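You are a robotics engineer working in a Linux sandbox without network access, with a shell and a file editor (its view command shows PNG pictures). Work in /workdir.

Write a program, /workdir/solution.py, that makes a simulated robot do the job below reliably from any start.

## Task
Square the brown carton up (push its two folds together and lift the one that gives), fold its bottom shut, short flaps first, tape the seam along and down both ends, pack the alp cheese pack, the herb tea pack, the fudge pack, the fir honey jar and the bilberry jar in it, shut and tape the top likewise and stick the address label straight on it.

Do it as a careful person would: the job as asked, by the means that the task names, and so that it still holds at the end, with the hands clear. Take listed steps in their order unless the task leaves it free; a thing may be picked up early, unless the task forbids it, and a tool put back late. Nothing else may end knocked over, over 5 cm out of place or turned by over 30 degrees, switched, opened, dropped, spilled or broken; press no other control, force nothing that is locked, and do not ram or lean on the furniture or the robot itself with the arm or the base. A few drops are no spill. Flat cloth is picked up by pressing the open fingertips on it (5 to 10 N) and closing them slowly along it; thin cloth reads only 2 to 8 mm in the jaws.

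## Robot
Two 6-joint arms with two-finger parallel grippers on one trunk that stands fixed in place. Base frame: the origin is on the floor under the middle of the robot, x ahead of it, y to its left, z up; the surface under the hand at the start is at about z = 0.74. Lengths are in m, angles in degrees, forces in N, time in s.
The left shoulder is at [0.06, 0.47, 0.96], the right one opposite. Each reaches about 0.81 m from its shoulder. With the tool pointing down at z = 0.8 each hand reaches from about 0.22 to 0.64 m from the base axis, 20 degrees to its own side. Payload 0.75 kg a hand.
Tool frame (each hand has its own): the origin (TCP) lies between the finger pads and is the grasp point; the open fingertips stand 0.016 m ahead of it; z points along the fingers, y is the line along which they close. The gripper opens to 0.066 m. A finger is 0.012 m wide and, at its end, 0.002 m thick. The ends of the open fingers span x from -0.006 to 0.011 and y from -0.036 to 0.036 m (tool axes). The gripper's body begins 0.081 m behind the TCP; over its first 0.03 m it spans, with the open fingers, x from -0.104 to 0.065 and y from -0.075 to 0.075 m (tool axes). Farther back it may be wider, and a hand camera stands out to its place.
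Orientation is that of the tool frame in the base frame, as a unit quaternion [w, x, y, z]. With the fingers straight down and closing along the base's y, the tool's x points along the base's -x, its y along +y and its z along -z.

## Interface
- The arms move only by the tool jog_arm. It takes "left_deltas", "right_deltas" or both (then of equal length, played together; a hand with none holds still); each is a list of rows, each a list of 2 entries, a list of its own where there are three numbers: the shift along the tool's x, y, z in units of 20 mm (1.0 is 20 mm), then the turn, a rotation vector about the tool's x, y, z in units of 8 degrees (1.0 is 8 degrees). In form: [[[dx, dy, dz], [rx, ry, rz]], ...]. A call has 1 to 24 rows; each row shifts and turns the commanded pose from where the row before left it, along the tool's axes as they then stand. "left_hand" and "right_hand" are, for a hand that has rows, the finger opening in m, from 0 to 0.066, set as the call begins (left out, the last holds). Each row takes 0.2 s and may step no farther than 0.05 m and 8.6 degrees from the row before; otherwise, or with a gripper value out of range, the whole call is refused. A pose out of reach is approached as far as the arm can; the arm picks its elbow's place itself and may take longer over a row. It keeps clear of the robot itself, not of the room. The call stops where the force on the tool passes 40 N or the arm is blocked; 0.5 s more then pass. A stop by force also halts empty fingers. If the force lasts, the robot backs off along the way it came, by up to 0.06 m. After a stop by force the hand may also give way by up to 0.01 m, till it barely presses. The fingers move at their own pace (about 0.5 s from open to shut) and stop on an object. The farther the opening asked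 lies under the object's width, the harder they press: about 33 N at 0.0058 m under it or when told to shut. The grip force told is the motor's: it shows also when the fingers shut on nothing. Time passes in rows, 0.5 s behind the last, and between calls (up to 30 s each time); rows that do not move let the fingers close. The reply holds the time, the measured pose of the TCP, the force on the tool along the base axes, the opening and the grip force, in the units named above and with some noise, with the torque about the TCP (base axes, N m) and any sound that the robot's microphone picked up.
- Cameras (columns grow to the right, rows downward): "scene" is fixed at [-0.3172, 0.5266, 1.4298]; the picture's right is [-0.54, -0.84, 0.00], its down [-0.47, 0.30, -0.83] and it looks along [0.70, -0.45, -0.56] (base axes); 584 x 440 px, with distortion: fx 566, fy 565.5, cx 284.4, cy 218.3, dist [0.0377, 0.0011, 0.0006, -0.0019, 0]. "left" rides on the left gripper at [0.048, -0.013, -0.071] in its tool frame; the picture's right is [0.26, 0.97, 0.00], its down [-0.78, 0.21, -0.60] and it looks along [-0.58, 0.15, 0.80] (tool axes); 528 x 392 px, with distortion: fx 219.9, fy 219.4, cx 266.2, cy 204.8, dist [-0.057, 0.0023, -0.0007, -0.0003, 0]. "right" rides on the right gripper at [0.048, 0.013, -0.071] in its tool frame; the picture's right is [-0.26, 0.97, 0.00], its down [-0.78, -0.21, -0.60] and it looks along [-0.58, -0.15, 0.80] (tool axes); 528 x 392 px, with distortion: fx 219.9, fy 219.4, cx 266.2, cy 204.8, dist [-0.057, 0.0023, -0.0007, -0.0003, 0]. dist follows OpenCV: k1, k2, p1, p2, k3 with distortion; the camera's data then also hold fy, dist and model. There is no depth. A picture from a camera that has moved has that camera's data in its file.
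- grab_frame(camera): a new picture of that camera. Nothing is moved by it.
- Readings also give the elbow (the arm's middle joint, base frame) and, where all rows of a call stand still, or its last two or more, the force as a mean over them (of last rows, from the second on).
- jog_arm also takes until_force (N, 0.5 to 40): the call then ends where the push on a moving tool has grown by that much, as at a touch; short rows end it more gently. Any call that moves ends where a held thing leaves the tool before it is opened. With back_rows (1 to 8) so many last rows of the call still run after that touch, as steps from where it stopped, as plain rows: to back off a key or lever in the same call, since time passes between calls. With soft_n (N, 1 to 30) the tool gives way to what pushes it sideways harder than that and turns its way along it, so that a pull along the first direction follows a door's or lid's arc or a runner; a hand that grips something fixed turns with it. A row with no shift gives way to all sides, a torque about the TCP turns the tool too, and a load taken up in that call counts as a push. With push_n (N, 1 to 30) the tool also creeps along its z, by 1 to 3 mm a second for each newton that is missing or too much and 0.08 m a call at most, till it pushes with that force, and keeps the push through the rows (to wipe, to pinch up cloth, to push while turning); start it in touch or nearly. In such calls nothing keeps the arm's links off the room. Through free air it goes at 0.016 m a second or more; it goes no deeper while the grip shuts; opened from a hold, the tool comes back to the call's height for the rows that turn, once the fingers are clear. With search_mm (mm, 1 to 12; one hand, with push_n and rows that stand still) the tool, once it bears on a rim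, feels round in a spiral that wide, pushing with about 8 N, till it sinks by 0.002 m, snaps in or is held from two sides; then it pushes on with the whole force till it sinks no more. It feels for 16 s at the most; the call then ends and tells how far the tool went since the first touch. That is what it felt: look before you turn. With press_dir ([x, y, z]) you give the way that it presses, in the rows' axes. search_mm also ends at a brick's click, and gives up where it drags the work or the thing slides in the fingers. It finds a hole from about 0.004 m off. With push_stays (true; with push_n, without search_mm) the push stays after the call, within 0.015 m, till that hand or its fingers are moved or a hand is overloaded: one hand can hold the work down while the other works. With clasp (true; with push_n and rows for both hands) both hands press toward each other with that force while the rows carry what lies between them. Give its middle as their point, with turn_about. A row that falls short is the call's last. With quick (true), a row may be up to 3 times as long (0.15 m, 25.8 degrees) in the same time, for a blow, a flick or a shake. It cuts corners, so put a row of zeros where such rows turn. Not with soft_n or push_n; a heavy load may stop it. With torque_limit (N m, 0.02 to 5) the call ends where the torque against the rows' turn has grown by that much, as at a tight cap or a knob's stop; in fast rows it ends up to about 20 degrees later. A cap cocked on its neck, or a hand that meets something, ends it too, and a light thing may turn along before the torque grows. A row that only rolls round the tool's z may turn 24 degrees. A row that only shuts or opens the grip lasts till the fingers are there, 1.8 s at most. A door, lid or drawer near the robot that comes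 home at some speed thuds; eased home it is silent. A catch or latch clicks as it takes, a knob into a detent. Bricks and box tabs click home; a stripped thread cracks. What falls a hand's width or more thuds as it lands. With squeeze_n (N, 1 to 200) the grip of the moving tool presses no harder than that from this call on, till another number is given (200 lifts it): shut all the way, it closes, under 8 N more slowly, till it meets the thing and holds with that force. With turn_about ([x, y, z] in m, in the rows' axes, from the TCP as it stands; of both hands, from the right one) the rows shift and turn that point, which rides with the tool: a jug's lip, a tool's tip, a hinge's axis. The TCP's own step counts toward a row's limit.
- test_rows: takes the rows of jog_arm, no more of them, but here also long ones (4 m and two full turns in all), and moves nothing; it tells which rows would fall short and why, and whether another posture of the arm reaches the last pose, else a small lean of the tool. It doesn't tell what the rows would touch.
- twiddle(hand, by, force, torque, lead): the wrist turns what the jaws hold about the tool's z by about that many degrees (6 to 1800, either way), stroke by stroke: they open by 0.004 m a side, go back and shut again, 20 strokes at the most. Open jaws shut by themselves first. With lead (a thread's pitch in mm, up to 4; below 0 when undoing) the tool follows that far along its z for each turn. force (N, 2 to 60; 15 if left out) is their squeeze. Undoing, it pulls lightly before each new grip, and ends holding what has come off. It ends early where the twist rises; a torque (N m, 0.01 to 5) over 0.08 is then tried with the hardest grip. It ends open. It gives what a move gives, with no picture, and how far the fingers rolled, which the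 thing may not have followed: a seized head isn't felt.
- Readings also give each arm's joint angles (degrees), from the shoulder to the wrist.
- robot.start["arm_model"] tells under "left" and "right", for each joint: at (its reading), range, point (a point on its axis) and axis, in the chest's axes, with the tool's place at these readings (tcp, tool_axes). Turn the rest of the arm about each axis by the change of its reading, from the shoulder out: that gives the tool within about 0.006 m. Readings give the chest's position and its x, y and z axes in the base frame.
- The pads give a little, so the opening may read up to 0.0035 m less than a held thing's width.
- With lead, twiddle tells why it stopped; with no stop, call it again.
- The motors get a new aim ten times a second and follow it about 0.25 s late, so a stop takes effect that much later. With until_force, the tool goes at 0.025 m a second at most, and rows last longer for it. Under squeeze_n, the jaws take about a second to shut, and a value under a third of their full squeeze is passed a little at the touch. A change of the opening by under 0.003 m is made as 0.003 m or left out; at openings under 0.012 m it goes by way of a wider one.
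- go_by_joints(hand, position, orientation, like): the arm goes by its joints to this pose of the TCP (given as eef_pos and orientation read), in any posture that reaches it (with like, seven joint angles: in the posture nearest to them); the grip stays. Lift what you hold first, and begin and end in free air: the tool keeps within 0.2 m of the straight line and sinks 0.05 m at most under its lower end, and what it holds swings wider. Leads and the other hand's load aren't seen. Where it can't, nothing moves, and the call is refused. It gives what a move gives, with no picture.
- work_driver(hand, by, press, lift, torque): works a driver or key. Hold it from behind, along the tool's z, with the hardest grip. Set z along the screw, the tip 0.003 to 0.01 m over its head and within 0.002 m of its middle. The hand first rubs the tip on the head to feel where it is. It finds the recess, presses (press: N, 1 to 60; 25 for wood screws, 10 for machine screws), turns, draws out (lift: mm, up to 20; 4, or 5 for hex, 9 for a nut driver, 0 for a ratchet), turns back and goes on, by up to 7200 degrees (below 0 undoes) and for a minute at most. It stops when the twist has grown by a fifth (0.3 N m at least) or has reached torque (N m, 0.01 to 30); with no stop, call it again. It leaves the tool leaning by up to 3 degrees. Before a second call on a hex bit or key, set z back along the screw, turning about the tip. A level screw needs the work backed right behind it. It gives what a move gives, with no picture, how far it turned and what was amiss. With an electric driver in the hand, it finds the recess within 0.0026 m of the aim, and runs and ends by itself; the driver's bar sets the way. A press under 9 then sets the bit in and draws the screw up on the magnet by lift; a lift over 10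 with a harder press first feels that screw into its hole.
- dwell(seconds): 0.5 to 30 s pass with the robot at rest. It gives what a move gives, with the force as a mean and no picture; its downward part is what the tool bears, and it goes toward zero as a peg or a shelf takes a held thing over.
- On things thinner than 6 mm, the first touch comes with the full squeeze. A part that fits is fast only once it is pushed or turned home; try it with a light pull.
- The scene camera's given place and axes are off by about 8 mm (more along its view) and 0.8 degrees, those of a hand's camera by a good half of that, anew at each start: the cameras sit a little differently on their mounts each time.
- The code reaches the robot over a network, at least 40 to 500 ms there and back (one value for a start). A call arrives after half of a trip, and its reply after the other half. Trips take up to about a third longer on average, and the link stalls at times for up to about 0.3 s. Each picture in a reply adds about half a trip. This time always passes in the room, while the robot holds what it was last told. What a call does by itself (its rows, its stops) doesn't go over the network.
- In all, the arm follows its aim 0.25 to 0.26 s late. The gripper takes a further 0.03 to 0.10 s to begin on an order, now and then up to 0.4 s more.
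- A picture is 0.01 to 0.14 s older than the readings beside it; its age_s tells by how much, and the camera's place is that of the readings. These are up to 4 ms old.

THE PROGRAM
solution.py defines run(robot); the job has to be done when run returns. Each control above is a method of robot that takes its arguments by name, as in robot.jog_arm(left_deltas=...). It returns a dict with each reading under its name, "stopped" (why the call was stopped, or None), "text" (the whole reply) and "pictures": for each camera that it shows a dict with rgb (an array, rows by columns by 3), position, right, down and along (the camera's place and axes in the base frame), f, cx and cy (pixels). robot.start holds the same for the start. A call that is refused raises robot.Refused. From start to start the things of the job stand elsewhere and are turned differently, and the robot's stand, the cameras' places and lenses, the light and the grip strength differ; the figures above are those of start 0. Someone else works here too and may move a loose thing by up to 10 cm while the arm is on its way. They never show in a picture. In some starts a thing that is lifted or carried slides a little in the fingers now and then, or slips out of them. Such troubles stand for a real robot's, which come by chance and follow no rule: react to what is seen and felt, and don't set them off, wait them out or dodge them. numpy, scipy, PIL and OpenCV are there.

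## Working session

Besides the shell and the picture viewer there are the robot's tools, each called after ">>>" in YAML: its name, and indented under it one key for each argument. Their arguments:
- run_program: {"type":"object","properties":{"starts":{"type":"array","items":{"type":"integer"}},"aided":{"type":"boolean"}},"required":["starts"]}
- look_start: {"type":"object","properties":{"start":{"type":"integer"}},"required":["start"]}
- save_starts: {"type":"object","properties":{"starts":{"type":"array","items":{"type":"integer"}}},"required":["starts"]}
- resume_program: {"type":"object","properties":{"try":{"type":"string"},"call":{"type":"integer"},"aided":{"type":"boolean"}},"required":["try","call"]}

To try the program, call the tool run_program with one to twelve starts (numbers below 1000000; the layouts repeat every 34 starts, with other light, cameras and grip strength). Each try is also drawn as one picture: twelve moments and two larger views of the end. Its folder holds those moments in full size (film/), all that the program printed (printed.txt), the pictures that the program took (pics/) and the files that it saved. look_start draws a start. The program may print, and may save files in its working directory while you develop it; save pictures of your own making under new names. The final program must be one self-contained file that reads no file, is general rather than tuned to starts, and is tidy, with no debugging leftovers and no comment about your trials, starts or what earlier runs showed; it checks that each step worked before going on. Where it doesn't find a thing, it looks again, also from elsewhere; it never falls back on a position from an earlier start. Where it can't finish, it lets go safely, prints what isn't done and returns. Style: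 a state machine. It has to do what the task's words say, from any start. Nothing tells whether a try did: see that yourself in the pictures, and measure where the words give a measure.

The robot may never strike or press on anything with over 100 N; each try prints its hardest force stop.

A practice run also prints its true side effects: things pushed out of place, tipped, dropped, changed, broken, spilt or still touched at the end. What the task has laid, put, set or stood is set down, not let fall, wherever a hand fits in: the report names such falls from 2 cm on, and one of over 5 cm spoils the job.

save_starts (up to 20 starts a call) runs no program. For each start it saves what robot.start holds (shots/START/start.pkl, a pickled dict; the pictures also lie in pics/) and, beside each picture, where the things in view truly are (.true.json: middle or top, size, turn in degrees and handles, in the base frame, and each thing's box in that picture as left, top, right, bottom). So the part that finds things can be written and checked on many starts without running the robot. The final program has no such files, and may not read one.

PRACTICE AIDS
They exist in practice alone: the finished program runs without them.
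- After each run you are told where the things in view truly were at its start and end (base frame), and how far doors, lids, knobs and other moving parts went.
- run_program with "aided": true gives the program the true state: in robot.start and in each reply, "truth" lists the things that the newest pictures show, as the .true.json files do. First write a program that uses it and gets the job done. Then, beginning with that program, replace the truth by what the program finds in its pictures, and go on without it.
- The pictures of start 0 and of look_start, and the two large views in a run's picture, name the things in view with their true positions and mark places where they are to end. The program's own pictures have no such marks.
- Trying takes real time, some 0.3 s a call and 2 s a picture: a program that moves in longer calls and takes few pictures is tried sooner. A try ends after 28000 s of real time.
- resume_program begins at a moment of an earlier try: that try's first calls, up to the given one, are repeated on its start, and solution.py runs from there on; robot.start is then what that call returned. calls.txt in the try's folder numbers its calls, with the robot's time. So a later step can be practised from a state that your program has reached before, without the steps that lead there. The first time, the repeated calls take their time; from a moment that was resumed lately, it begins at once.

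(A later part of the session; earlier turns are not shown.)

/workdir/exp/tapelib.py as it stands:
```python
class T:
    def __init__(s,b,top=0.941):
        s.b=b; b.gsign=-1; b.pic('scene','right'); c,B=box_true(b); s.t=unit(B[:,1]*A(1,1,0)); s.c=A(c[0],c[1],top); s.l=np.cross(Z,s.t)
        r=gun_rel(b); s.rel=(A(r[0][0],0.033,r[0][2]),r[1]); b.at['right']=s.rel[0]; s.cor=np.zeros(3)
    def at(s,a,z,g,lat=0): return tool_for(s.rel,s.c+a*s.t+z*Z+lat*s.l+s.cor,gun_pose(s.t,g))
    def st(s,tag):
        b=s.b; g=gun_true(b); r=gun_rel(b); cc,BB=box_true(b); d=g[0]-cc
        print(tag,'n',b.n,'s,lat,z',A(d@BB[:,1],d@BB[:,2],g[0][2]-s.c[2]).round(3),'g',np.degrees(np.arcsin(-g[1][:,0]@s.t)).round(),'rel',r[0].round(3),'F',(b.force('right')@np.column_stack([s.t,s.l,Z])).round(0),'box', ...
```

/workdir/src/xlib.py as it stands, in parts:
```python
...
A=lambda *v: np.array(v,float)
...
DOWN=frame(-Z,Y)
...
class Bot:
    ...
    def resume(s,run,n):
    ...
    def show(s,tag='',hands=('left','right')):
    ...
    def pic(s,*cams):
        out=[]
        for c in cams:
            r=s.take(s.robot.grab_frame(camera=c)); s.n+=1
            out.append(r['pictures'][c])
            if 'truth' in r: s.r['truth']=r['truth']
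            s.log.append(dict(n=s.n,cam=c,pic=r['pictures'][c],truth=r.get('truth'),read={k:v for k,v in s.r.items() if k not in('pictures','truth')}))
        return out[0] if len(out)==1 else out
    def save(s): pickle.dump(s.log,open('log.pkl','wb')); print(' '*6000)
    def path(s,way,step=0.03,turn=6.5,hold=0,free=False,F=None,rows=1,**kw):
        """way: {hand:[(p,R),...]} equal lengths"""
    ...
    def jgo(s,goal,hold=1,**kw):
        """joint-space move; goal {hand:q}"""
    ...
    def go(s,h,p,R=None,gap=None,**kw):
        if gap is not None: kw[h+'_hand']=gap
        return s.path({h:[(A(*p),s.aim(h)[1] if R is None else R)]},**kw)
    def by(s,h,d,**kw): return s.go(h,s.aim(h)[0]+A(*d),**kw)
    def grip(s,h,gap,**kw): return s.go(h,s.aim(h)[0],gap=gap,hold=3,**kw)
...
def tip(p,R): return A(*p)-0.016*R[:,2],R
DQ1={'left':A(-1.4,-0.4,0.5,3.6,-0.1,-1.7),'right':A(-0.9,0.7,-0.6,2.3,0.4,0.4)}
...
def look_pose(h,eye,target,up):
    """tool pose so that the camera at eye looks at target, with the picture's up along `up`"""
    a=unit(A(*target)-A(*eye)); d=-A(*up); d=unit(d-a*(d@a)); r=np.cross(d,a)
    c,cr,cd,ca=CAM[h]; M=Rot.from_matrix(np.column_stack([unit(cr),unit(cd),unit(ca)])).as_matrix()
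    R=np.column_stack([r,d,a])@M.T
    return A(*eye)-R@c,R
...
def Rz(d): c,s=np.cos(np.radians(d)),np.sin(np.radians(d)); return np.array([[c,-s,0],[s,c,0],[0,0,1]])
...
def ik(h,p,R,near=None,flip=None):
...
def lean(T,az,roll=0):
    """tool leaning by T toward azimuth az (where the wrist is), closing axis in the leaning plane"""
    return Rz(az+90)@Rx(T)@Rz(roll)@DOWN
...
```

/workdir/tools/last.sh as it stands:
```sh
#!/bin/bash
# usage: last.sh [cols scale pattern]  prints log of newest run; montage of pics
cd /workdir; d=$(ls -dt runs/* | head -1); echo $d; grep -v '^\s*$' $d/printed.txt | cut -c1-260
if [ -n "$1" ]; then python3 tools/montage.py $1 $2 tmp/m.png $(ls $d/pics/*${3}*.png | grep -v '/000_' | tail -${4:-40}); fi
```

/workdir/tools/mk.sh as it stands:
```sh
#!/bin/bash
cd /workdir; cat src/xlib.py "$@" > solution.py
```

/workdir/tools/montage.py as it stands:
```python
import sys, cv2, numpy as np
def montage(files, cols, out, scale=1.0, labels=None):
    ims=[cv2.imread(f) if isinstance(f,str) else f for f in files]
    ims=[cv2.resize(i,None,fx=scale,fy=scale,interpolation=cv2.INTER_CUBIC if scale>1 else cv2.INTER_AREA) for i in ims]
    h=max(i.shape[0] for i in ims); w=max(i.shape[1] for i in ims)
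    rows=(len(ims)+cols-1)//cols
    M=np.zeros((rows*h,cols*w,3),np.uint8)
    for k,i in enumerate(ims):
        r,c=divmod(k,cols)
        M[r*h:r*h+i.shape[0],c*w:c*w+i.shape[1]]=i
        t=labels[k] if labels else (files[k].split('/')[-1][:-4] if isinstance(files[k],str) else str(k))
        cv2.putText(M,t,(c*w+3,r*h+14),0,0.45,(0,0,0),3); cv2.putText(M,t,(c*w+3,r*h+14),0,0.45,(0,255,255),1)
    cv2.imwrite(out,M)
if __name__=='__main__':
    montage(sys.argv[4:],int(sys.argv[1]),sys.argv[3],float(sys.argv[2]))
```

```bash
cd /workdir; cat exp/e8.py exp/e10.py exp/e11.py exp/e11b.py; cat tools/layouts.py tools/v.py; cat runs/029_start1/printed.txt | grep -v '^\s*$' | cut -c1-250; cat runs/028_start1/printed.txt | grep -v '^\s*$' | cut -c1-250
```

```text
def lean(T,az,roll=0):
    """tool leaning by T toward azimuth az (where the wrist is), closing axis in the leaning plane"""
    return Rz(az+90)@Rx(T)@Rz(roll)@DOWN
def run(robot):
    b=Bot(robot,DQ1)
    xl,xr=0.415,0.378
    RL=Rx(-22)@DOWN; RR=lean(26,-105)
    b.both(tip((xl,0.213,0.79),RL),tip((xr,-0.213,0.79),RR),left_hand=0.0,right_hand=0.0,hold=1,free=True)
    b.both(tip((xl,0.213,0.737),RL),tip((xr,-0.213,0.737),RR),hold=2,step=0.01); zl,zr=b.tipat('left')[2],b.tipat('right')[2]; b.show('table'); print(zl,zr)
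    dz=0.0065
    b.both(tip((xl,0.213,zl),RL),tip((xr,-0.213,zr+dz),RR),hold=2,step=0.003)
    b.both(tip((xl,0.207,zl),RL),tip((xr,-0.207,zr+dz),RR),hold=2,rows=4,F={'left':(0,-7,-3),'right':(0,7,0)}); b.show('in'); b.pic('scene')
    print('heights',(b.tipat('left')[2]-zl).round(4),(b.tipat('right')[2]-zr).round(4))
    b.go('right',*tip((xr,-0.206,zr+dz+0.025),RR),hold=1,step=0.006)
    for f in(11,14,17,20,23,26,29):
        b.stay(rows=2,hold=2,F={'left':(0,-f,-3),'right':(0,f,0)}); print(f,b.force('left'),b.force('right'),b.now('left wall'))
        if b.now('left wall')>3: break
    def at(th,y0,x,dx):
        t=np.radians(th)
        L=tip((x,y0+0.002,zl),Rx(-np.interp(th,[30,70],[22,42]))@DOWN)
        R=tip((x+dx,y0-0.24-0.17*np.cos(t)-0.002*np.cos(t/2),0.7435+0.17*np.sin(t)+0.002*np.sin(t/2)),lean(np.interp(th,[30,90],[26,45]),np.interp(th,[30,90],[-105,-120])))
        return L,R
    for th,y0,x,f in[(15,0.205,xl,10),(30,0.205,xl,7),(45,0.18,0.41,6),(60,0.15,0.40,5),(72,0.12,0.39,5),(84,0.11,0.39,5)]:
        a=np.radians(th*0.41)
        b.both(*at(th,y0,x,xr-xl),step=0.012,hold=1,F={'left':(0,-f,-2),'right':(0,f*np.cos(a),-f*np.sin(a))}); b.show(th); b.parts()
    b.stay(rows=3,F={'left':(0,0,0),'right':(0,2,-7)}); b.show('down'); b.pic('scene'); b.parts()
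    b.path({'left':[tip((0.39,0.2,0.87),b.aim('left')[1]),(A(0.3,0.3,1.0),Rx(-42)@DOWN)]}); b.pic('left'); b.parts()
    for th in(100,115,130,140,150):
        b.go('right',*at(th,0.11,0.39,xr-xl)[1],step=0.012,hold=1,F={'right':(0,np.interp(th,[90,130],[2,0]),-6)}); b.show(th,['right']); b.parts()
    b.pic('left','scene')
    for th in(135,120,105,90):
        b.go('right',*at(th,0.11,0.39,xr-xl)[1],step=0.012,hold=1,F={'right':(0,0,-2 if th>110 else 0)}); b.show(th,['right']); b.parts()
    b.by('right',(0,-0.04,0.04),step=0.008,hold=3); b.pic('left','scene'); b.parts()
    b.stay(hold=20); b.parts()
    b.save()
def run(robot):
    b=Bot(robot,DQ1).resume('016_start1',32); b.pic('left','right','scene'); c,B=box_true(b); box_show(b)
    Rg=Rz(-24)@frame(X,-Z); pg=A(-0.128,0.0,0.0868)
    def hand(c,B,back=0,up=0): R=B@Rg; return c+B@pg-back*R[:,2]+up*Z,R
    b.jgo({'right':ik('right',A(0.3,-0.35,1.05),DOWN)[0]})
    q=ik('left',*hand(c,B,0.05,0.12),b.qt['left'])[0]; print(q,b.qt['left'])
    b.jgo({'left':np.r_[20,-15,110,b.qt['left'][3:]]}); b.jgo({'left':np.r_[20,-15,110,q[3:]]}); b.jgo({'left':np.r_[q[0],-15,110,q[3:]]})
    b.jgo({'left':q},left_hand=0.04); b.pic('scene'); box_show(b)
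    b.go('left',*hand(c,B,0.05),hold=1); b.go('left',*hand(c,B),step=0.015,hold=1); b.show(); b.pic('left')
    b.grip('left',0); b.show('pinch',['left'])
    def at(x,y,pitch,yaw,clear):
        t=np.radians(pitch); return hand(A(x,y,0.74+clear+0.1415*np.sin(t)+0.0885*np.cos(t)),Rz(yaw)@Ry(pitch))
    for a in((0.395,0.02,15,-4,0.01),(0.39,0.01,40,5,0.025),(0.38,-0.01,65,25,0.04),(0.37,-0.04,85,50,0.03),(0.35,-0.08,90,62,0.02)):
        b.go('left',*at(*a),step=0.015,turn=4,hold=1); b.pic('scene'); b.show(a,['left']); box_show(b)
    b.go('left',*at(0.35,-0.08,90,62,0.009),step=0.005,hold=2); b.pic('scene'); box_show(b)
    b.grip('left',0.03); p,R=b.aim('left'); b.go('left',p-0.06*R[:,2]+0.02*Z,step=0.015); b.pic('left','scene'); box_show(b)
    c,B=box_true(b); u=B[:,1]
    if abs(b.now('back wall')-90)>6: return b.save()
    S={'left':1,'right':-1}
    Rt={'left':frame_x(-Z-u*0.3,u),'right':frame_x(-Z+B[:,2]*0.2,u)}; off={'left':0,'right':0.025}
    f=lambda th,r=0.06,gap=0.002,up=0:[tip(flap_tip(c,B,-1,S[h]*Y,th,r,off[h],gap)+up*Z,Rt[h]) for h in S]
    b.jgo({h:ik(h,*p)[0] for h,p in zip(S,f(0,0.075,0.02,0.04))},left_hand=0,right_hand=0)
    b.both(*f(0,0.075,0.015),hold=1); b.pic('scene')
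    def arc(ths,**k): b.path({h:[f(t)[i] for t in ths] for i,h in enumerate(S)},step=0.012,**k)
    arc((10,30,50,70,90),hold=2); b.pic('scene'); b.show(90); box_show(b)
    for top in(105,120,133):
        arc((90,top),hold=2); b.pic('scene'); b.show(top); box_show(b)
        arc((100,80,60,45),hold=3); b.pic('scene'); box_show(b)
    b.both(*f(45,up=0.06),hold=2); b.pic('left','right','scene'); box_show(b)
    b.save()
def run(robot):
    b=Bot(robot,DQ1).resume('022_start1',78); b.pic('scene','left','right'); c,B=box_true(b); u=B[:,1]
    S={'left':1,'right':-1}
    Rt={'left':frame_x(-Z-u*0.3,u),'right':frame_x(-Z+B[:,2]*0.2,u)}; off={'left':0,'right':0.025}
    f=lambda th,r=0.06,gap=0.002,up=0:[tip(flap_tip(c,B,-1,S[h]*Y,th,r,off[h],gap)+up*Z,Rt[h]) for h in S]
    def arc(ths,r=0.06,**k): b.path({h:[f(t,r)[i] for t in ths] for i,h in enumerate(S)},step=0.015,**k)
    def st(t): print(t,b.r['time'],b.now('left bottom flap'),b.now('right bottom flap'),b.force('left').round(0),b.force('right').round(0))
    st('start'); b.stay(hold=20); st('hold'); b.stay(hold=23); b.stay(hold=23); b.stay(hold=23); st('hold')
    for th in(120,100,80,60): arc((th,),hold=2); st(th)
    b.stay(hold=23); st('wait'); b.stay(hold=23); st('wait')
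    for k in range(3):
        arc((90,110,133)); st('again'); arc((110,90,60),hold=2); st('rest')
    Rt={'left':frame_x(-Z+u*0.05,u),'right':frame_x(-Z+B[:,2]*0.15-u*0.05,u)}
    for top in(150,165):
        arc((90,115,135,top),r=0.04,hold=2); st(top); arc((135,115,90,60),r=0.04,hold=2); st('rest')
    b.pic('scene'); box_show(b)
    b.save()
def run(robot):
    b=Bot(robot,DQ1).resume('022_start1',74); b.pic('scene','left','right'); c,B=box_true(b); u=B[:,1]
    S={'left':1,'right':-1}
    Rt={'left':frame_x(-Z-u*0.2,u),'right':frame_x(-Z+B[:,2]*0.2,u)}; off={'left':0,'right':0.025}
    f=lambda th,r=0.06,gap=0.002,up=0:[tip(flap_tip(c,B,-1,S[h]*Y,th-(10 if h=='left' else 0),r,off[h],gap)+up*Z,Rt[h]) for h in S]
    def arc(ths,r=0.06,**k): b.path({h:[f(t,r)[i] for t in ths] for i,h in enumerate(S)},step=0.015,**k)
    def st(t): print(t,b.r['time'],b.now('left bottom flap'),b.now('right bottom flap'))
    for n in(0.5,0.5,1,1,2,3):
        arc((110,130),hold=1); st('in')
        for k in range(int(np.ceil(n))): b.take(robot.dwell(seconds=min(30,30*n))); b.n+=1
        b.stay(); st('held'); arc((110,90,68),hold=2); st('   rest')
    b.pic('scene'); b.take(robot.dwell(seconds=30)); b.n+=1; b.stay(); st('later')
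    b.save()
import json,glob,numpy as np
def layout(s):
    T={}
    for f in glob.glob(f'/workdir/shots/{s}/pics/*.true.json'):
        for t in json.load(open(f))['things']: T[t['name']]=t
    return T
def carton(T):
    c=T.get('brown carton') or T['brown carton inside']; a=np.radians(c['yaw']+90); ex=np.array([np.cos(a),np.sin(a)]); ey=np.array([-ex[1],ex[0]])
    o=np.array(c['centre'][:2])-0.085*ey if 'centre' in c else np.array(c['top'][:2])-0.085*ey+0.05*ex
    return o,ex,ey,c['yaw']+90
GOODS=['alp cheese pack','herb tea pack','fudge pack','fir honey jar','bilberry jar']
import cv2, json, numpy as np, sys
sys.path.insert(0,'/workdir/tools')
from montage import montage
np.set_printoptions(precision=4, suppress=True, linewidth=200)
def load(f):
    d=json.load(open(f[:-4]+'.json')); d={k:(np.array(v) if isinstance(v,list) else v) for k,v in d.items()}; d['rgb']=cv2.imread(f)[...,::-1].copy(); return d
def K(d): return np.array([[d['f'],0,d['cx']],[0,d['fy'],d['cy']],[0,0,1]])
def Rw(d): return np.column_stack([d['right'],d['down'],d['along']])
def rays(d,px):
    u=cv2.undistortPointsIter(np.array(px,float).reshape(-1,1,2),K(d),d['dist'],None,None,(3,50,1e-9)).reshape(-1,2)
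    return np.column_stack([u,np.ones(len(u))])@Rw(d).T
def onz(d,px,z):
    r=rays(d,px); return d['position']+r*((z-d['position'][2])/r[:,2])[:,None]
def proj(d,P):
    c=(np.array(P,float).reshape(-1,3)-d['position'])@Rw(d)
    return cv2.projectPoints(c,np.zeros(3),np.zeros(3),K(d),d['dist'])[0].reshape(-1,2)
def ortho(d,z,x0,x1,y0,y1,res=0.0005,grid=0.02):
    xs=np.arange(x1,x0,-res); ys=np.arange(y1,y0,-res)
    P=np.stack(np.broadcast_arrays(xs[:,None],ys[None,:],z),-1)
    m=proj(d,P).reshape(len(xs),len(ys),2).astype(np.float32)
    im=cv2.remap(d['rgb'][...,::-1].copy(),m[...,0],m[...,1],cv2.INTER_CUBIC)
    for x in np.arange(np.ceil(x0/grid)*grid,x1,grid):
        r=int(round((x1-x)/res)); im[r:r+1,::4]=255; cv2.putText(im,f'{x:.2f}',(0,r),0,0.4,(0,255,255))
    for y in np.arange(np.ceil(y0/grid)*grid,y1,grid):
        c=int(round((y1-y)/res)); im[::4,c:c+1]=255; cv2.putText(im,f'{y:.2f}',(c,12),0,0.35,(0,255,255))
    return im
def crop(f,x0,y0,x1,y1,s=3,grid=20):
    im=cv2.imread(f) if isinstance(f,str) else f
    im=cv2.resize(im[y0:y1,x0:x1],None,fx=s,fy=s,interpolation=cv2.INTER_CUBIC)
    if grid:
        for x in range(-(-x0//grid)*grid,x1,grid):
            c=int((x-x0+.5)*s); im[::6,c:c+1]=255; cv2.putText(im,str(x),(c,12),0,0.4,(0,255,255))
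        for y in range(-(-y0//grid)*grid,y1,grid):
            c=int((y-y0+.5)*s); im[c:c+1,::6]=255; cv2.putText(im,str(y),(0,c),0,0.4,(0,255,255))
    return im
start n 156 s,lat,z [-0.003  0.     0.01 ] g 19.0 rel [0.142 0.021 0.145] F [-2. -6.  7.] box [ 0.355 -0.08   0.881] [-0.  0. -1.] 90.3 90.3 
left off n 157 s,lat,z [-0.003  0.001  0.01 ] g 18.0 rel [0.141 0.021 0.146] F [-1. -4.  6.] box [ 0.355 -0.08   0.881] [-0.  0. -1.] 90.3 90.3 
left away n 159 s,lat,z [-0.002  0.001  0.01 ] g 18.0 rel [0.141 0.022 0.146] F [-1. -3.  5.] box [ 0.354 -0.08   0.881] [-0.  0. -1.] 90.3 90.3 
0.06 n 160 s,lat,z [ 0.047 -0.004  0.01 ] g 25.0 rel [0.141 0.027 0.146] F [-2.  3.  3.] box [ 0.356 -0.078  0.881] [-0.  0. -1.] 90.3 90.3  heard:rip
0.12 n 161 s,lat,z [ 0.109 -0.001  0.009] g 38.0 rel [0.141 0.025 0.147] F [-4.  4. -1.] box [ 0.355 -0.078  0.881] [-0.  0. -1.] 90.3 90.3  heard:rip, rip, rip
60 n 163 s,lat,z [ 0.122 -0.003  0.009] g 43.0 rel [0.14  0.026 0.147] F [-3.  5. -5.] box [ 0.355 -0.078  0.881] [-0.  0. -1.] 90.3 90.3 
30 n 164 s,lat,z [ 0.128 -0.002  0.005] g 49.0 rel [0.14  0.027 0.148] F [-3.  3. -6.] box [ 0.355 -0.078  0.881] [-0.  0. -1.] 90.3 90.3 
0 n 165 s,lat,z [ 0.132 -0.001  0.   ] g 54.0 rel [0.141 0.027 0.146] F [ 1. -1. -2.] box [ 0.357 -0.078  0.881] [-0.  0. -1.] 90.3 90.3 
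down n 167 s,lat,z [ 0.135 -0.002 -0.036] g 54.0 rel [0.14  0.027 0.147] F [ 2. -1. -2.] box [ 0.359 -0.079  0.881] [-0.  0. -1.] 90.3 90.3 
[129] |l p=[0.278 -0.034 0.955] e=[-7 2 -2] [1 0 -0] F=[-6 8 14] g=0.0517 |r p=[0.38 -0.314 0.763] e=[-0 0 -2] [-0 0 0] F=[1 -0 4] g=0.0218
    box [ 0.354 -0.079  0.881] w [ 0. -0. -1.] u [-0.92  0.39 -0.  ] backB=90 backW=88 frontB=90 frontT=3 leftB=90 leftW=92
    roller [ 0.563 -0.332  0.885] nose [ 0.66  0.08 -0.74] axis [0.74 0.08 0.67] in tool [0.142 0.033 0.142] beta 47.0
    roller [ 0.564 -0.332  0.888] nose [ 0.67  0.08 -0.74] axis [0.73 0.08 0.68] in tool [0.143 0.033 0.142] beta 47.0
ready n 138 s,lat,z [-0.186 -0.095 -0.06 ] axis [ 0.01 -0.01 -1.  ] rel [0.142 0.033 0.144] F [ 4.  3. -6.] [-6.  6. 16.] box [ 0.355 -0.08   0.881] 90.2 90.3 
near n 139 s,lat,z [-0.146 -0.003 -0.048] axis [-0.02 -0.01 -1.  ] rel [0.143 0.033 0.141] F [ 5.  6. -7.] [-6.  5. 16.] box [ 0.355 -0.08   0.881] 90.2 90.3 
near n 140 s,lat,z [-0.15   0.003 -0.045] axis [-0.02 -0.   -1.  ] rel [0.143 0.034 0.141] F [ 5.  6. -7.] [-6.  5. 16.] box [ 0.355 -0.08   0.881] 90.2 90.3 
wall n 142 s,lat,z [-0.138  0.001 -0.052] axis [-0.02  0.02 -1.  ] rel [0.14  0.027 0.145] F [-10.  -6.  -1.] [-6.  6. 17.] box [ 0.355 -0.08   0.881] 90.2 90.3 
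up n 143 s,lat,z [-0.137  0.005 -0.008] axis [-0.    0.02 -1.  ] rel [0.139 0.026 0.146] F [ 1.  7. -9.] [-6.  5. 16.] box [ 0.355 -0.08   0.881] 90.2 90.3 
30 n 146 s,lat,z [-0.132  0.005  0.003] axis [-0.01  0.03 -1.  ] rel [0.14  0.025 0.146] F [-6. -5. -1.] [-5.  4. 16.] box [ 0.355 -0.08   0.881] 90.2 90.3 
60 n 147 s,lat,z [-0.132  0.001  0.001] axis [-0.02  0.02 -1.  ] rel [0.139 0.025 0.147] F [-8. -6.  2.] [-5.  5. 17.] box [ 0.355 -0.08   0.881] 90.2 90.3 
90 n 148 s,lat,z [-0.13  -0.002  0.001] axis [-0.02 -0.01 -1.  ] rel [0.139 0.026 0.146] F [-5. -7.  1.] [-5.  5. 16.] box [ 0.355 -0.08   0.881] 90.2 90.3 
-0.08 n 149 s,lat,z [-0.097  0.001  0.01 ] axis [-0.   -0.01 -1.  ] rel [0.14  0.017 0.147] F [-4. -5.  5.] [-6.  4. 16.] box [ 0.355 -0.08   0.881] 90.3 90.3 
-0.03 n 150 s,lat,z [-0.046  0.001  0.01 ] axis [-0.01 -0.01 -1.  ] rel [0.141 0.019 0.146] F [-3. -4.  6.] [-4.  4. 16.] box [ 0.355 -0.08   0.881] 90.3 90.3 
0.01 n 151 s,lat,z [-0.003  0.003  0.01 ] axis [ 0.   -0.01 -1.  ] rel [0.14  0.022 0.146] F [-1. -5.  6.] [-4.  4. 16.] box [ 0.355 -0.08   0.881] 90.3 90.3 
```

View /workdir/start0/pics/000_scene.png

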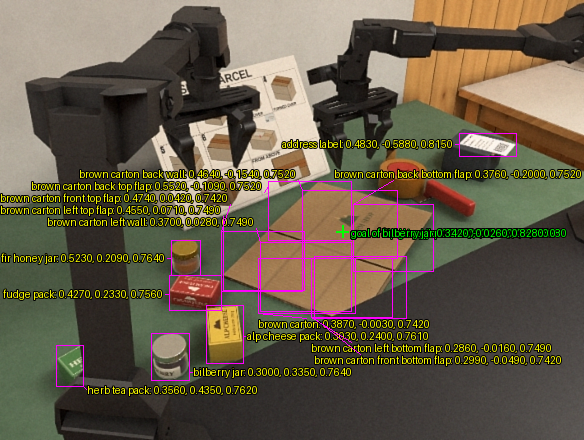

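```bash
cd /workdir; cat > exp/e16.py <<'EOF'
def run(robot):
    b=Bot(robot,DQ1).resume('029_start1',159); k=T(b); t=k.t; k.st('start')
    R=lean(42,80,0); p=k.c-0.0*t-0.066*k.l
    q=ik('left',*tip(p+0.05*Z-0.03*k.l,R),b.qt['left'])[0]; print(q,b.qt['left'])
    b.jgo({'left':ik('left',*tip(p+0.08*Z-0.1*k.l,R),q)[0]},left_hand=0); b.go('left',*tip(p+0.01*Z,R),hold=1)
    b.go('left',*tip(p+0.002*Z,R),rows=5,hold=2,F={'left':(0,0,-12)}); k.st('held'); b.show(); b.pic('scene')
    for s,g in((0.06,25),(0.12,38)):
        b.go('right',*k.at(s,0.0125,g),step=0.006,hold=1,F={'right':-3*Z}); k.st(s)
    for a,g in((60,44),(30,50),(0,55)):
        n=np.cos(np.radians(a))*t+np.sin(np.radians(a))*Z
        b.go('right',*k.at(0.1235+0.0125*np.cos(np.radians(a)),0.004+0.0125*np.sin(np.radians(a)),g),rows=3,hold=1,F={'right':-n*3}); k.st(a)
    for z,f in((-0.01,3),(-0.02,4),(-0.03,5),(-0.04,5),(-0.05,5),(-0.06,5),(-0.075,5)):
        b.go('right',*k.at(0.136,z,55),step=0.005,hold=1,F={'right':-t*f}); k.st(z)
    b.pic('left','scene')
    for s in(0.145,0.16,0.175):
        b.go('right',*k.at(s,-0.07,55),step=0.005,hold=1,F={'right':(0,0,0)}); k.st(s)
    b.go('right',*k.at(0.17,0.04,50),hold=1); k.st('up');b.go('right',*k.at(-0.05,0.08,20),hold=1); k.st('up'); b.pic('scene')
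    b.save()
EOF
tools/mk.sh exp/tapelib.py exp/e16.py; python3 tools/dry.py 029_start1 159 m
```

```text
dry ok: calls 20 secs 42.8
```

>>> resume_program:
  try: "029_start1"
  call: 159
  aided: true

```text
start 1: the program ran to its end; ended at 342 s after 26 calls; force stops 0; side effects: w carton back bottom is still touched; w tape gun is still touched; picture: runs/030_start1/film.png
truly, at the start (base frame, m): brown carton middle [0.418, 0.085, 0.742], turned -90.0 degrees; alp cheese pack middle [0.353, 0.302, 0.761], turned 19.0 degrees; brown carton inside top [0.368, 0.085, 0.828], turned -90.0 degrees; herb tea pack middle [0.52, 0.42, 0.762], turned -135.0 degrees; fudge pack middle [0.486, 0.273, 0.756], turned 155.0 degrees; fir honey jar middle [0.382, 0.494, 0.764], turned -117.0 degrees; bilberry jar middle [0.268, 0.436, 0.764], turned 41.0 degrees; address label middle [0.393, -0.45, 0.815], turned -90.0 degrees; brown carton back bottom flap middle [0.319, -0.085, 0.752], turned to 0.0 degrees (shut 90.0, open 0.0); brown carton back wall middle [0.418, -0.085, 0.752], turned to 178.0 degrees (shut 90.0, open 0.0); brown carton front bottom flap middle [0.319, 0.085, 0.742], turned to 0.0 degrees (shut 90.0, open 0.0); brown carton left bottom flap middle [0.323, 0.12, 0.749], turned to 0.0 degrees (shut 90.0, open 0.0); brown carton left wall middle [0.418, 0.12, 0.749], turned to 2.0 degrees (shut 90.0, open 0.0); brown carton back top flap middle [0.517, -0.085, 0.752], turned to 0.0 degrees (shut 90.0, open 0.0); brown carton front top flap middle [0.517, 0.085, 0.742], turned to 0.0 degrees (shut 90.0, open 0.0); brown carton left top flap middle [0.513, 0.12, 0.749], turned to 0.0 degrees (shut 90.0, open 0.0)
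truly, at the end (base frame, m): alp cheese pack middle [0.347, 0.323, 0.761], turned -4.0 degrees; brown carton inside top [0.358, -0.082, 0.931], turned -24.0 degrees; herb tea pack middle [0.52, 0.42, 0.762], turned -135.0 degrees; fudge pack middle [0.486, 0.273, 0.756], turned 155.0 degrees; fir honey jar middle [0.382, 0.494, 0.764], turned -117.0 degrees; bilberry jar middle [0.268, 0.436, 0.764], turned 41.0 degrees; address label middle [0.393, -0.45, 0.815], turned -90.0 degrees; brown carton back bottom flap middle [0.37, -0.039, 0.937], turned to 90.3 degrees (shut 90.0, open 0.0); brown carton back wall middle [0.387, 0.0, 0.881], turned to 87.9 degrees (shut 90.0, open 0.0); red tape gun middle [0.402, -0.1, 1.16], turned -15.0 degrees; brown carton front bottom flap middle [0.341, -0.122, 0.937], turned to 90.3 degrees (shut 90.0, open 0.0); brown carton left wall middle [0.244, -0.031, 0.881], turned to 92.1 degrees (shut 90.0, open 0.0); brown carton back top flap middle [0.388, 0.002, 0.783], turned to -2.2 degrees (shut 90.0, open 0.0); brown carton left top flap middle [0.244, -0.031, 0.786], turned to 0.0 degrees (shut 90.0, open 0.0); leaflet middle [0.812, 0.0, 0.873], turned -90.0 degrees
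truly, parts that move: brown carton back bottom flap turns from 90 (shut) to 0 (open) degrees: 0 at the start, 0 to 90.3 on the way, 90.3 at the end; brown carton back wall turns from 90 (shut) to 0 (open) degrees: 178 at the start, 87.9 to 178 on the way, 87.9 at the end; brown carton front bottom flap turns from 90 (shut) to 0 (open) degrees: 0 at the start, 0 to 90.3 on the way, 90.3 at the end; brown carton left bottom flap turns from 90 (shut) to 0 (open) degrees: 0 at the start, 0 to 90.2 on the way, 90.2 at the end; brown carton left wall turns from 90 (shut) to 0 (open) degrees: 2 at the start, 2 to 92.1 on the way, 92.1 at the end; brown carton back top flap turns from 90 (shut) to 0 (open) degrees: 0 at the start, -2.7 to 0 on the way, -2.2 at the end; brown carton front top flap turns from 90 (shut) to 0 (open) degrees: 0 at the start, 0 to 0 on the way, 0 at the end; brown carton left top flap turns from 90 (shut) to 0 (open) degrees: 0 at the start, 0 to 0 on the way, 0 at the end
```

```bash
cd /workdir; tools/last.sh 2 1.0 '' 4
```

```text
runs/030_start1
start n 161 s,lat,z [-0.002  0.001  0.01 ] g 18.0 rel [0.141 0.022 0.145] F [-1. -4.  5.] box [ 0.354 -0.08   0.881] [-0.  0. -1.] 90.3 90.3 
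[  41.7621   25.5908   74.6107   40.3775   61.4271 -162.3352] [ 64.3625  -5.4902 121.0213   7.3406  31.458  -27.2267]
held n 164 s,lat,z [0.   0.   0.01] g 18.0 rel [0.141 0.023 0.145] F [-1. -2.  3.] box [ 0.354 -0.08   0.881] [-0.  0. -1.] 90.3 90.3 
[164] |l p=[0.381 -0.007 0.951] e=[-1 1 -4] [0 1 -0] F=[5 -3 22] g=0.0 |r p=[0.332 -0.056 1.152] e=[-4 -1 -8] [-1 -0 -0] F=[2 2 3] g=0.022
0.06 n 166 s,lat,z [ 0.047 -0.002  0.01 ] g 26.0 rel [0.141 0.026 0.146] F [-2.  4.  2.] box [ 0.354 -0.08   0.881] [-0.  0. -1.] 90.3 90.3  heard:rip, rip
0.12 n 167 s,lat,z [0.112 0.001 0.009] g 38.0 rel [0.142 0.026 0.146] F [-3.  4. -2.] box [ 0.355 -0.08   0.881] [-0.  0. -1.] 90.3 90.3  heard:rip, rip, rip
60 n 168 s,lat,z [ 0.12  -0.002  0.009] g 44.0 rel [0.141 0.026 0.147] F [-4.  4. -4.] box [ 0.355 -0.08   0.881] [-0.  0. -1.] 90.3 90.3 
30 n 169 s,lat,z [ 0.12 -0.    0.01] g 51.0 rel [0.14  0.025 0.148] F [-4.  4. -4.] box [ 0.354 -0.08   0.881] [-0.  0. -1.] 90.3 90.3 
0 n 170 s,lat,z [0.118 0.    0.011] g 57.0 rel [0.14  0.026 0.148] F [ 0. -1. -1.] box [ 0.354 -0.08   0.881] [-0.  0. -1.] 90.3 90.3 
-0.01 n 171 s,lat,z [0.11  0.002 0.011] g 60.0 rel [0.141 0.023 0.148] F [ 3. -2.  4.] box [ 0.355 -0.08   0.881] [-0.  0. -1.] 90.3 90.3 
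-0.02 n 172 s,lat,z [0.102 0.001 0.01 ] g 63.0 rel [0.141 0.018 0.148] F [ 3. -2.  5.] box [ 0.355 -0.08   0.881] [-0.  0. -1.] 90.3 90.3 
-0.03 n 173 s,lat,z [0.094 0.001 0.009] g 65.0 rel [0.142 0.013 0.149] F [ 3. -1.  6.] box [ 0.355 -0.08   0.881] [-0.  0. -1.] 90.3 90.3  heard:rip
-0.04 n 174 s,lat,z [0.09  0.004 0.009] g 67.0 rel [0.141 0.01  0.15 ] F [2. 0. 8.] box [ 0.355 -0.08   0.881] [-0.  0. -1.] 90.3 90.3 
-0.05 n 175 s,lat,z [0.087 0.008 0.009] g 69.0 rel [0.141 0.006 0.15 ] F [ 2. -2.  9.] box [ 0.355 -0.08   0.881] [-0.  0. -1.] 90.3 90.2 
-0.06 n 176 s,lat,z [0.08  0.002 0.008] g 72.0 rel [ 0.146 -0.007  0.146] F [ 2. -2.  8.] box [ 0.355 -0.08   0.881] [-0.  0. -1.] 90.3 90.2 
-0.075 n 177 s,lat,z [ 0.073 -0.003  0.006] g 75.0 rel [ 0.15  -0.018  0.142] F [ 1. -3.  9.] box [ 0.355 -0.08   0.881] [-0.  0. -1.] 90.3 90.3  heard:rip
0.145 n 180 s,lat,z [0.092 0.001 0.006] g 73.0 rel [ 0.15  -0.023  0.14 ] F [-5.  3.  7.] box [ 0.354 -0.08   0.881] [-0.  0. -1.] 90.3 90.3 
0.16 n 181 s,lat,z [0.105 0.003 0.007] g 73.0 rel [ 0.149 -0.025  0.141] F [-5.  4.  8.] box [ 0.354 -0.08   0.881] [-0.  0. -1.] 90.3 90.3 
0.175 n 182 s,lat,z [ 0.194 -0.028 -0.092] g 45.0 rel [0.159 0.056 0.123] F [-2.  3. -4.] box [ 0.354 -0.08   0.881] [-0.  0. -1.] 90.3 90.3  heard:snap
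up n 183 s,lat,z [ 0.193 -0.026  0.014] g 41.0 rel [0.159 0.055 0.124] F [ 0.  0. -7.] box [ 0.354 -0.08   0.881] [-0.  0. -1.] 90.3 90.3 
up n 184 s,lat,z [-0.034  0.004  0.07 ] g 13.0 rel [0.14  0.046 0.149] F [ 2.  6. -9.] box [ 0.354 -0.08   0.881] [-0.  0. -1.] 90.3 90.3 
```

View /workdir/tmp/m.png

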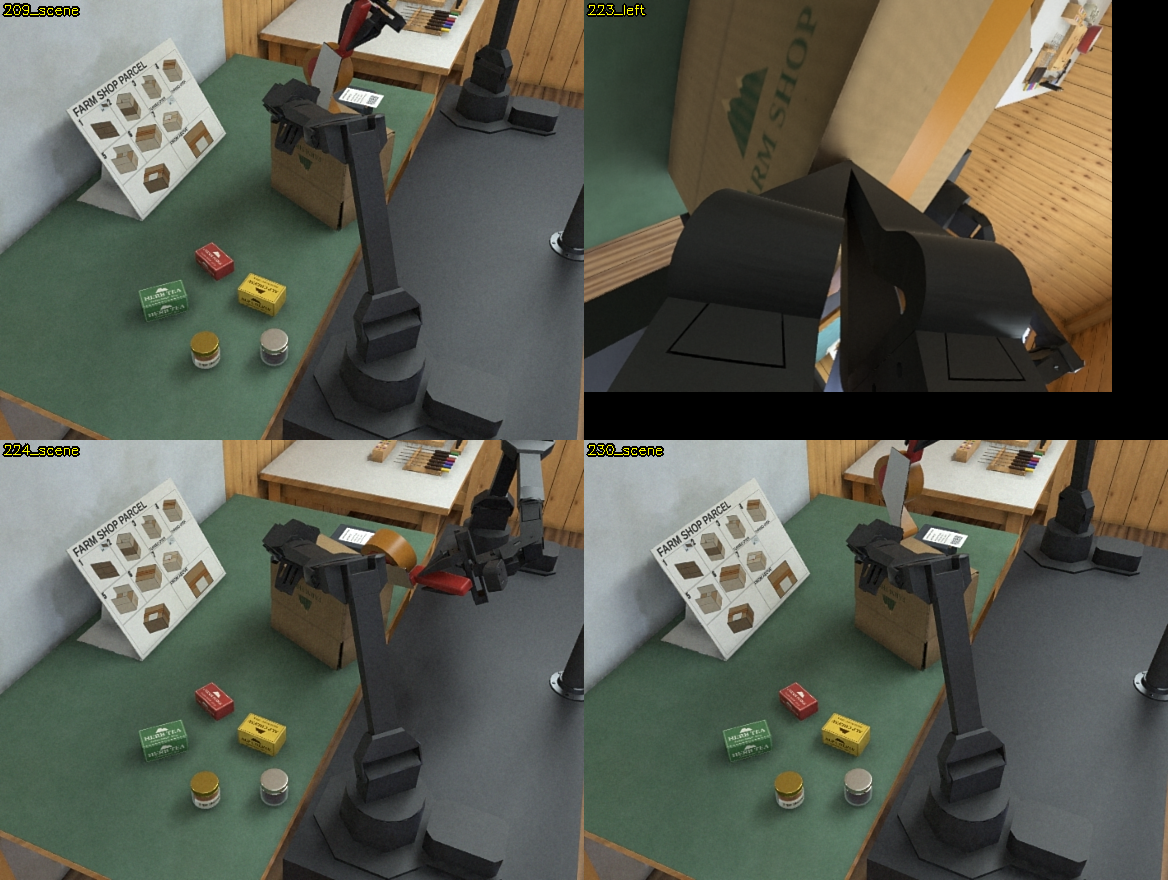

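```bash
cd /workdir; cat > exp/e17.py <<'EOF'
def run(robot):
    b=Bot(robot,DQ1).resume('030_start1',167); k=T(b); t=k.t; k.rel=(A(0.142,0.033,0.145),k.rel[1]); k.st('start')
    for s,z,g,f in((0.128,0.0125,42,0),(0.136,0.010,45,0),(0.14,0.003,48,0),(0.138,-0.005,50,1),(0.136,-0.012,52,2),(0.136,-0.02,52,3),(0.136,-0.03,52,3),(0.136,-0.04,52,3),(0.136,-0.05,52,3),(0.136,-0.06,52,3),(0.136,-0.075,52,3)):
        b.go('right',*k.at(s,z,g),step=0.004,hold=1,F={'right':-t*f-(3*Z if z>0 else 0)}); k.st((s,z))
    for s in(0.14,0.16):
        b.go('right',*k.at(s,-0.07,52),step=0.005,hold=1,F={'right':(0,0,0)}); k.st(s)
    b.go('right',*k.at(0.16,0.04,50),hold=1); k.st('up');b.go('right',*k.at(-0.05,0.08,20),hold=1); k.st('up')
    b.by('left',(0,0.02,0.06),F={'left':(0,0,0)})
    b.jgo({'left':ik('left',*look_pose('left',(0.17,0.1,1.0),(0.25,-0.04,0.9),-Z),b.qt['left'])[0]}); b.pic('scene','left')
    b.save()
EOF
tools/mk.sh exp/tapelib.py exp/e17.py; python3 tools/dry.py 030_start1 167 m
```

```text
dry ok: calls 17 secs 35.0
```

>>> resume_program:
  try: "030_start1"
  call: 167
  aided: true

```text
start 1: the program ran to its end; ended at 352 s after 21 calls; force stops 0; side effects: w tape gun is still touched; picture: runs/031_start1/film.png
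truly, at the start (base frame, m): brown carton middle [0.418, 0.085, 0.742], turned -90.0 degrees; alp cheese pack middle [0.353, 0.302, 0.761], turned 19.0 degrees; brown carton inside top [0.368, 0.085, 0.828], turned -90.0 degrees; herb tea pack middle [0.52, 0.42, 0.762], turned -135.0 degrees; fudge pack middle [0.486, 0.273, 0.756], turned 155.0 degrees; fir honey jar middle [0.382, 0.494, 0.764], turned -117.0 degrees; bilberry jar middle [0.268, 0.436, 0.764], turned 41.0 degrees; address label middle [0.393, -0.45, 0.815], turned -90.0 degrees; brown carton back bottom flap middle [0.319, -0.085, 0.752], turned to 0.0 degrees (shut 90.0, open 0.0); brown carton back wall middle [0.418, -0.085, 0.752], turned to 178.0 degrees (shut 90.0, open 0.0); brown carton front bottom flap middle [0.319, 0.085, 0.742], turned to 0.0 degrees (shut 90.0, open 0.0); brown carton left bottom flap middle [0.323, 0.12, 0.749], turned to 0.0 degrees (shut 90.0, open 0.0); brown carton left wall middle [0.418, 0.12, 0.749], turned to 2.0 degrees (shut 90.0, open 0.0); brown carton back top flap middle [0.517, -0.085, 0.752], turned to 0.0 degrees (shut 90.0, open 0.0); brown carton front top flap middle [0.517, 0.085, 0.742], turned to 0.0 degrees (shut 90.0, open 0.0); brown carton left top flap middle [0.513, 0.12, 0.749], turned to 0.0 degrees (shut 90.0, open 0.0)
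truly, at the end (base frame, m): alp cheese pack middle [0.347, 0.323, 0.761], turned -4.0 degrees; brown carton inside top [0.358, -0.074, 0.931], turned -23.0 degrees; herb tea pack middle [0.52, 0.42, 0.762], turned -135.0 degrees; fudge pack middle [0.486, 0.273, 0.756], turned 155.0 degrees; fir honey jar middle [0.382, 0.494, 0.764], turned -117.0 degrees; bilberry jar middle [0.268, 0.436, 0.764], turned 41.0 degrees; address label middle [0.393, -0.45, 0.815], turned -90.0 degrees; red tape gun middle [0.4, -0.094, 1.166], turned -18.0 degrees; brown carton left wall middle [0.243, -0.024, 0.881], turned to 92.1 degrees (shut 90.0, open 0.0); brown carton left bottom flap middle [0.283, -0.04, 0.933], turned to 90.0 degrees (shut 90.0, open 0.0); brown carton back bottom flap middle [0.369, -0.031, 0.937], turned to 90.3 degrees (shut 90.0, open 0.0); brown carton left top flap middle [0.243, -0.024, 0.787], turned to 0.0 degrees (shut 90.0, open 0.0); brown carton back wall middle [0.386, 0.009, 0.881], turned to 87.9 degrees (shut 90.0, open 0.0); brown carton front bottom flap middle [0.341, -0.114, 0.937], turned to 90.2 degrees (shut 90.0, open 0.0); brown carton back top flap middle [0.386, 0.008, 0.783], turned to 0.9 degrees (shut 90.0, open 0.0); brown carton right top flap middle [0.467, -0.121, 0.787], turned to -0.0 degrees (shut 90.0, open 0.0)
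truly, parts that move: brown carton back bottom flap turns from 90 (shut) to 0 (open) degrees: 0 at the start, 0 to 90.3 on the way, 90.3 at the end; brown carton back wall turns from 90 (shut) to 0 (open) degrees: 178 at the start, 87.9 to 178 on the way, 87.9 at the end; brown carton front bottom flap turns from 90 (shut) to 0 (open) degrees: 0 at the start, 0 to 90.3 on the way, 90.2 at the end; brown carton left bottom flap turns from 90 (shut) to 0 (open) degrees: 0 at the start, 0 to 90.2 on the way, 90 at the end; brown carton left wall turns from 90 (shut) to 0 (open) degrees: 2 at the start, 2 to 92.1 on the way, 92.1 at the end; brown carton back top flap turns from 90 (shut) to 0 (open) degrees: 0 at the start, -2.7 to 0.9 on the way, 0.9 at the end; brown carton front top flap turns from 90 (shut) to 0 (open) degrees: 0 at the start, 0 to 0 on the way, 0 at the end; brown carton left top flap turns from 90 (shut) to 0 (open) degrees: 0 at the start, 0 to 0 on the way, 0 at the end
```

```bash
cd /workdir; tools/last.sh 2 1.0 '' 2 | sed 's/box.*90\.[0-9] 90\.[0-9]//'
```

```text
runs/031_start1
start n 169 s,lat,z [0.112 0.001 0.009] g 38.0 rel [0.142 0.026 0.146] F [-4.  4. -2.]   heard:rip, rip, rip
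(0.128, 0.0125) n 170 s,lat,z [0.132 0.002 0.   ] g 41.0 rel [0.14  0.027 0.147] F [-3.  4. -6.]  
(0.136, 0.01) n 171 s,lat,z [ 0.14   0.002 -0.007] g 44.0 rel [0.14  0.027 0.148] F [-3.  4. -6.]  
(0.14, 0.003) n 172 s,lat,z [ 0.144  0.002 -0.013] g 47.0 rel [0.14  0.027 0.147] F [ 1.  0. -3.]  
(0.138, -0.005) n 173 s,lat,z [ 0.135 -0.    -0.014] g 50.0 rel [0.14  0.03  0.147] F [ 2. -0. -2.]  
(0.136, -0.012) n 174 s,lat,z [ 0.134  0.    -0.018] g 52.0 rel [0.139 0.032 0.147] F [ 2. -0. -1.]  
(0.136, -0.02) n 175 s,lat,z [ 0.134  0.    -0.028] g 51.0 rel [0.137 0.037 0.148] F [ 4. -1. -2.]  
(0.136, -0.03) n 176 s,lat,z [ 0.133  0.001 -0.037] g 52.0 rel [0.136 0.036 0.149] F [ 5. -1. -2.]  
(0.136, -0.04) n 177 s,lat,z [ 0.132  0.001 -0.047] g 52.0 rel [0.136 0.036 0.15 ] F [ 4. -1. -1.]  
(0.136, -0.05) n 178 s,lat,z [ 0.132  0.001 -0.057] g 52.0 rel [0.136 0.037 0.15 ] F [ 4. -0. -2.]  
(0.136, -0.06) n 179 s,lat,z [ 0.132  0.001 -0.068] g 52.0 rel [0.136 0.037 0.15 ] F [ 4. -0. -1.]  
(0.136, -0.075) n 180 s,lat,z [ 0.133  0.    -0.083] g 51.0 rel [0.136 0.038 0.149] F [ 4.  0. -1.]  
0.14 n 181 s,lat,z [ 0.139  0.006 -0.083] g 50.0 rel [0.135 0.037 0.149] F [-4.  4. -5.]  
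0.16 n 182 s,lat,z [ 0.162  0.008 -0.083] g 49.0 rel [0.135 0.038 0.149] F [-4.  4. -5.]  
up n 183 s,lat,z [0.167 0.007 0.025] g 48.0 rel [0.136 0.037 0.15 ] F [-1.  1. -8.]  
up n 184 s,lat,z [-0.039  0.006  0.074] g 17.0 rel [0.137 0.039 0.148] F [  2.   6. -10.]   heard:snap
```

View /workdir/tmp/m.png

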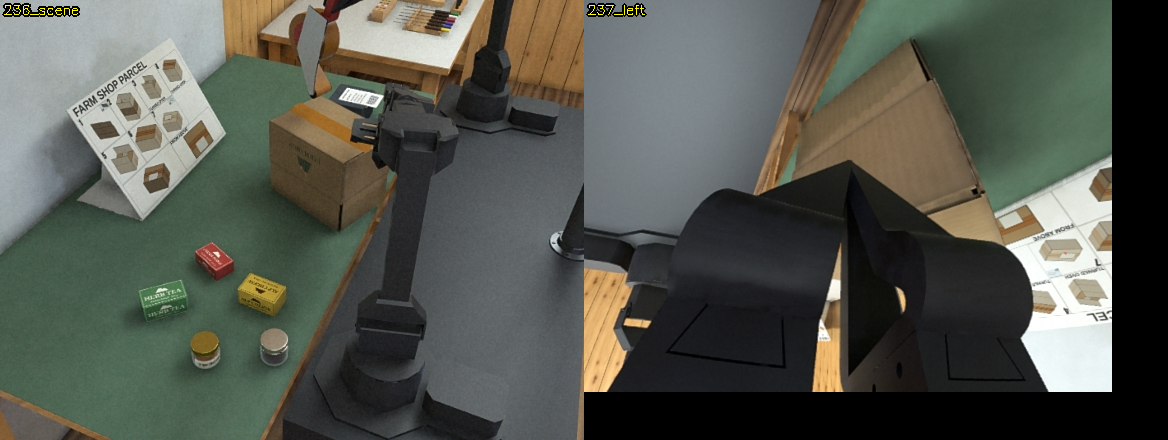

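```bash
cd /workdir; cat > exp/e18.py <<'EOF'
def run(robot):
    b=Bot(robot,DQ1).resume('031_start1',176); k=T(b); t=k.t; k.rel=(A(0.140,0.033,0.147),k.rel[1]); k.st('start')
    for z,g,f in((-0.03,52,6),(-0.01,52,6),(-0.045,52,6),(-0.045,52,9),(-0.01,52,9),(-0.01,70,6),(-0.045,70,6)):
        b.go('right',*k.at(0.136,z,g),step=0.004,rows=3,hold=1,F={'right':-t*f}); k.st((z,g,f))
    b.go('right',*k.at(0.15,-0.04,60),step=0.005,hold=1,F={'right':(0,0,0)})
    b.go('right',*k.at(0.15,0.04,50),hold=1); k.st('up')
    for g in(0,-20,-35):
        b.go('right',*k.at(0.0,0.04,g),hold=1,F={'right':(0,0,0)}); k.st('up')
        b.go('right',*k.at(0.0,0.0125,g),step=0.005,hold=1,F={'right':-5*Z}); k.st(('down',g))
        b.go('right',*k.at(0.07,0.0125,g),step=0.006,hold=1); k.st(('along',g))
        b.go('right',*k.at(0.06,0.04,g),hold=1,F={'right':(0,0,0)})
    b.pic('scene')
    b.path({'right':[k.at(-0.1,0.08,0),(A(0.43,-0.36,1.05),Rz(-112)@DOWN@Rz(180)),(A(0.35,-0.4,1.0),Rz(-60)@DOWN@Rz(180)),(A(0.3,-0.36,0.9),DOWN@Rz(180))]}); b.grip('right',0.066); k.st('dropped')
    b.jgo({'right':ik('right',A(0.3,-0.4,1.05),DOWN)[0]})
    b.jgo({'right':ik('right',*look_pose('right',(0.53,-0.27,1.0),(0.47,-0.14,0.86),Z),b.qt['right'])[0]}); b.pic('right')
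    b.save()
EOF
tools/mk.sh exp/tapelib.py exp/e18.py; python3 tools/dry.py 031_start1 176 m
```

```text
dry ok: calls 27 secs 71.4
```

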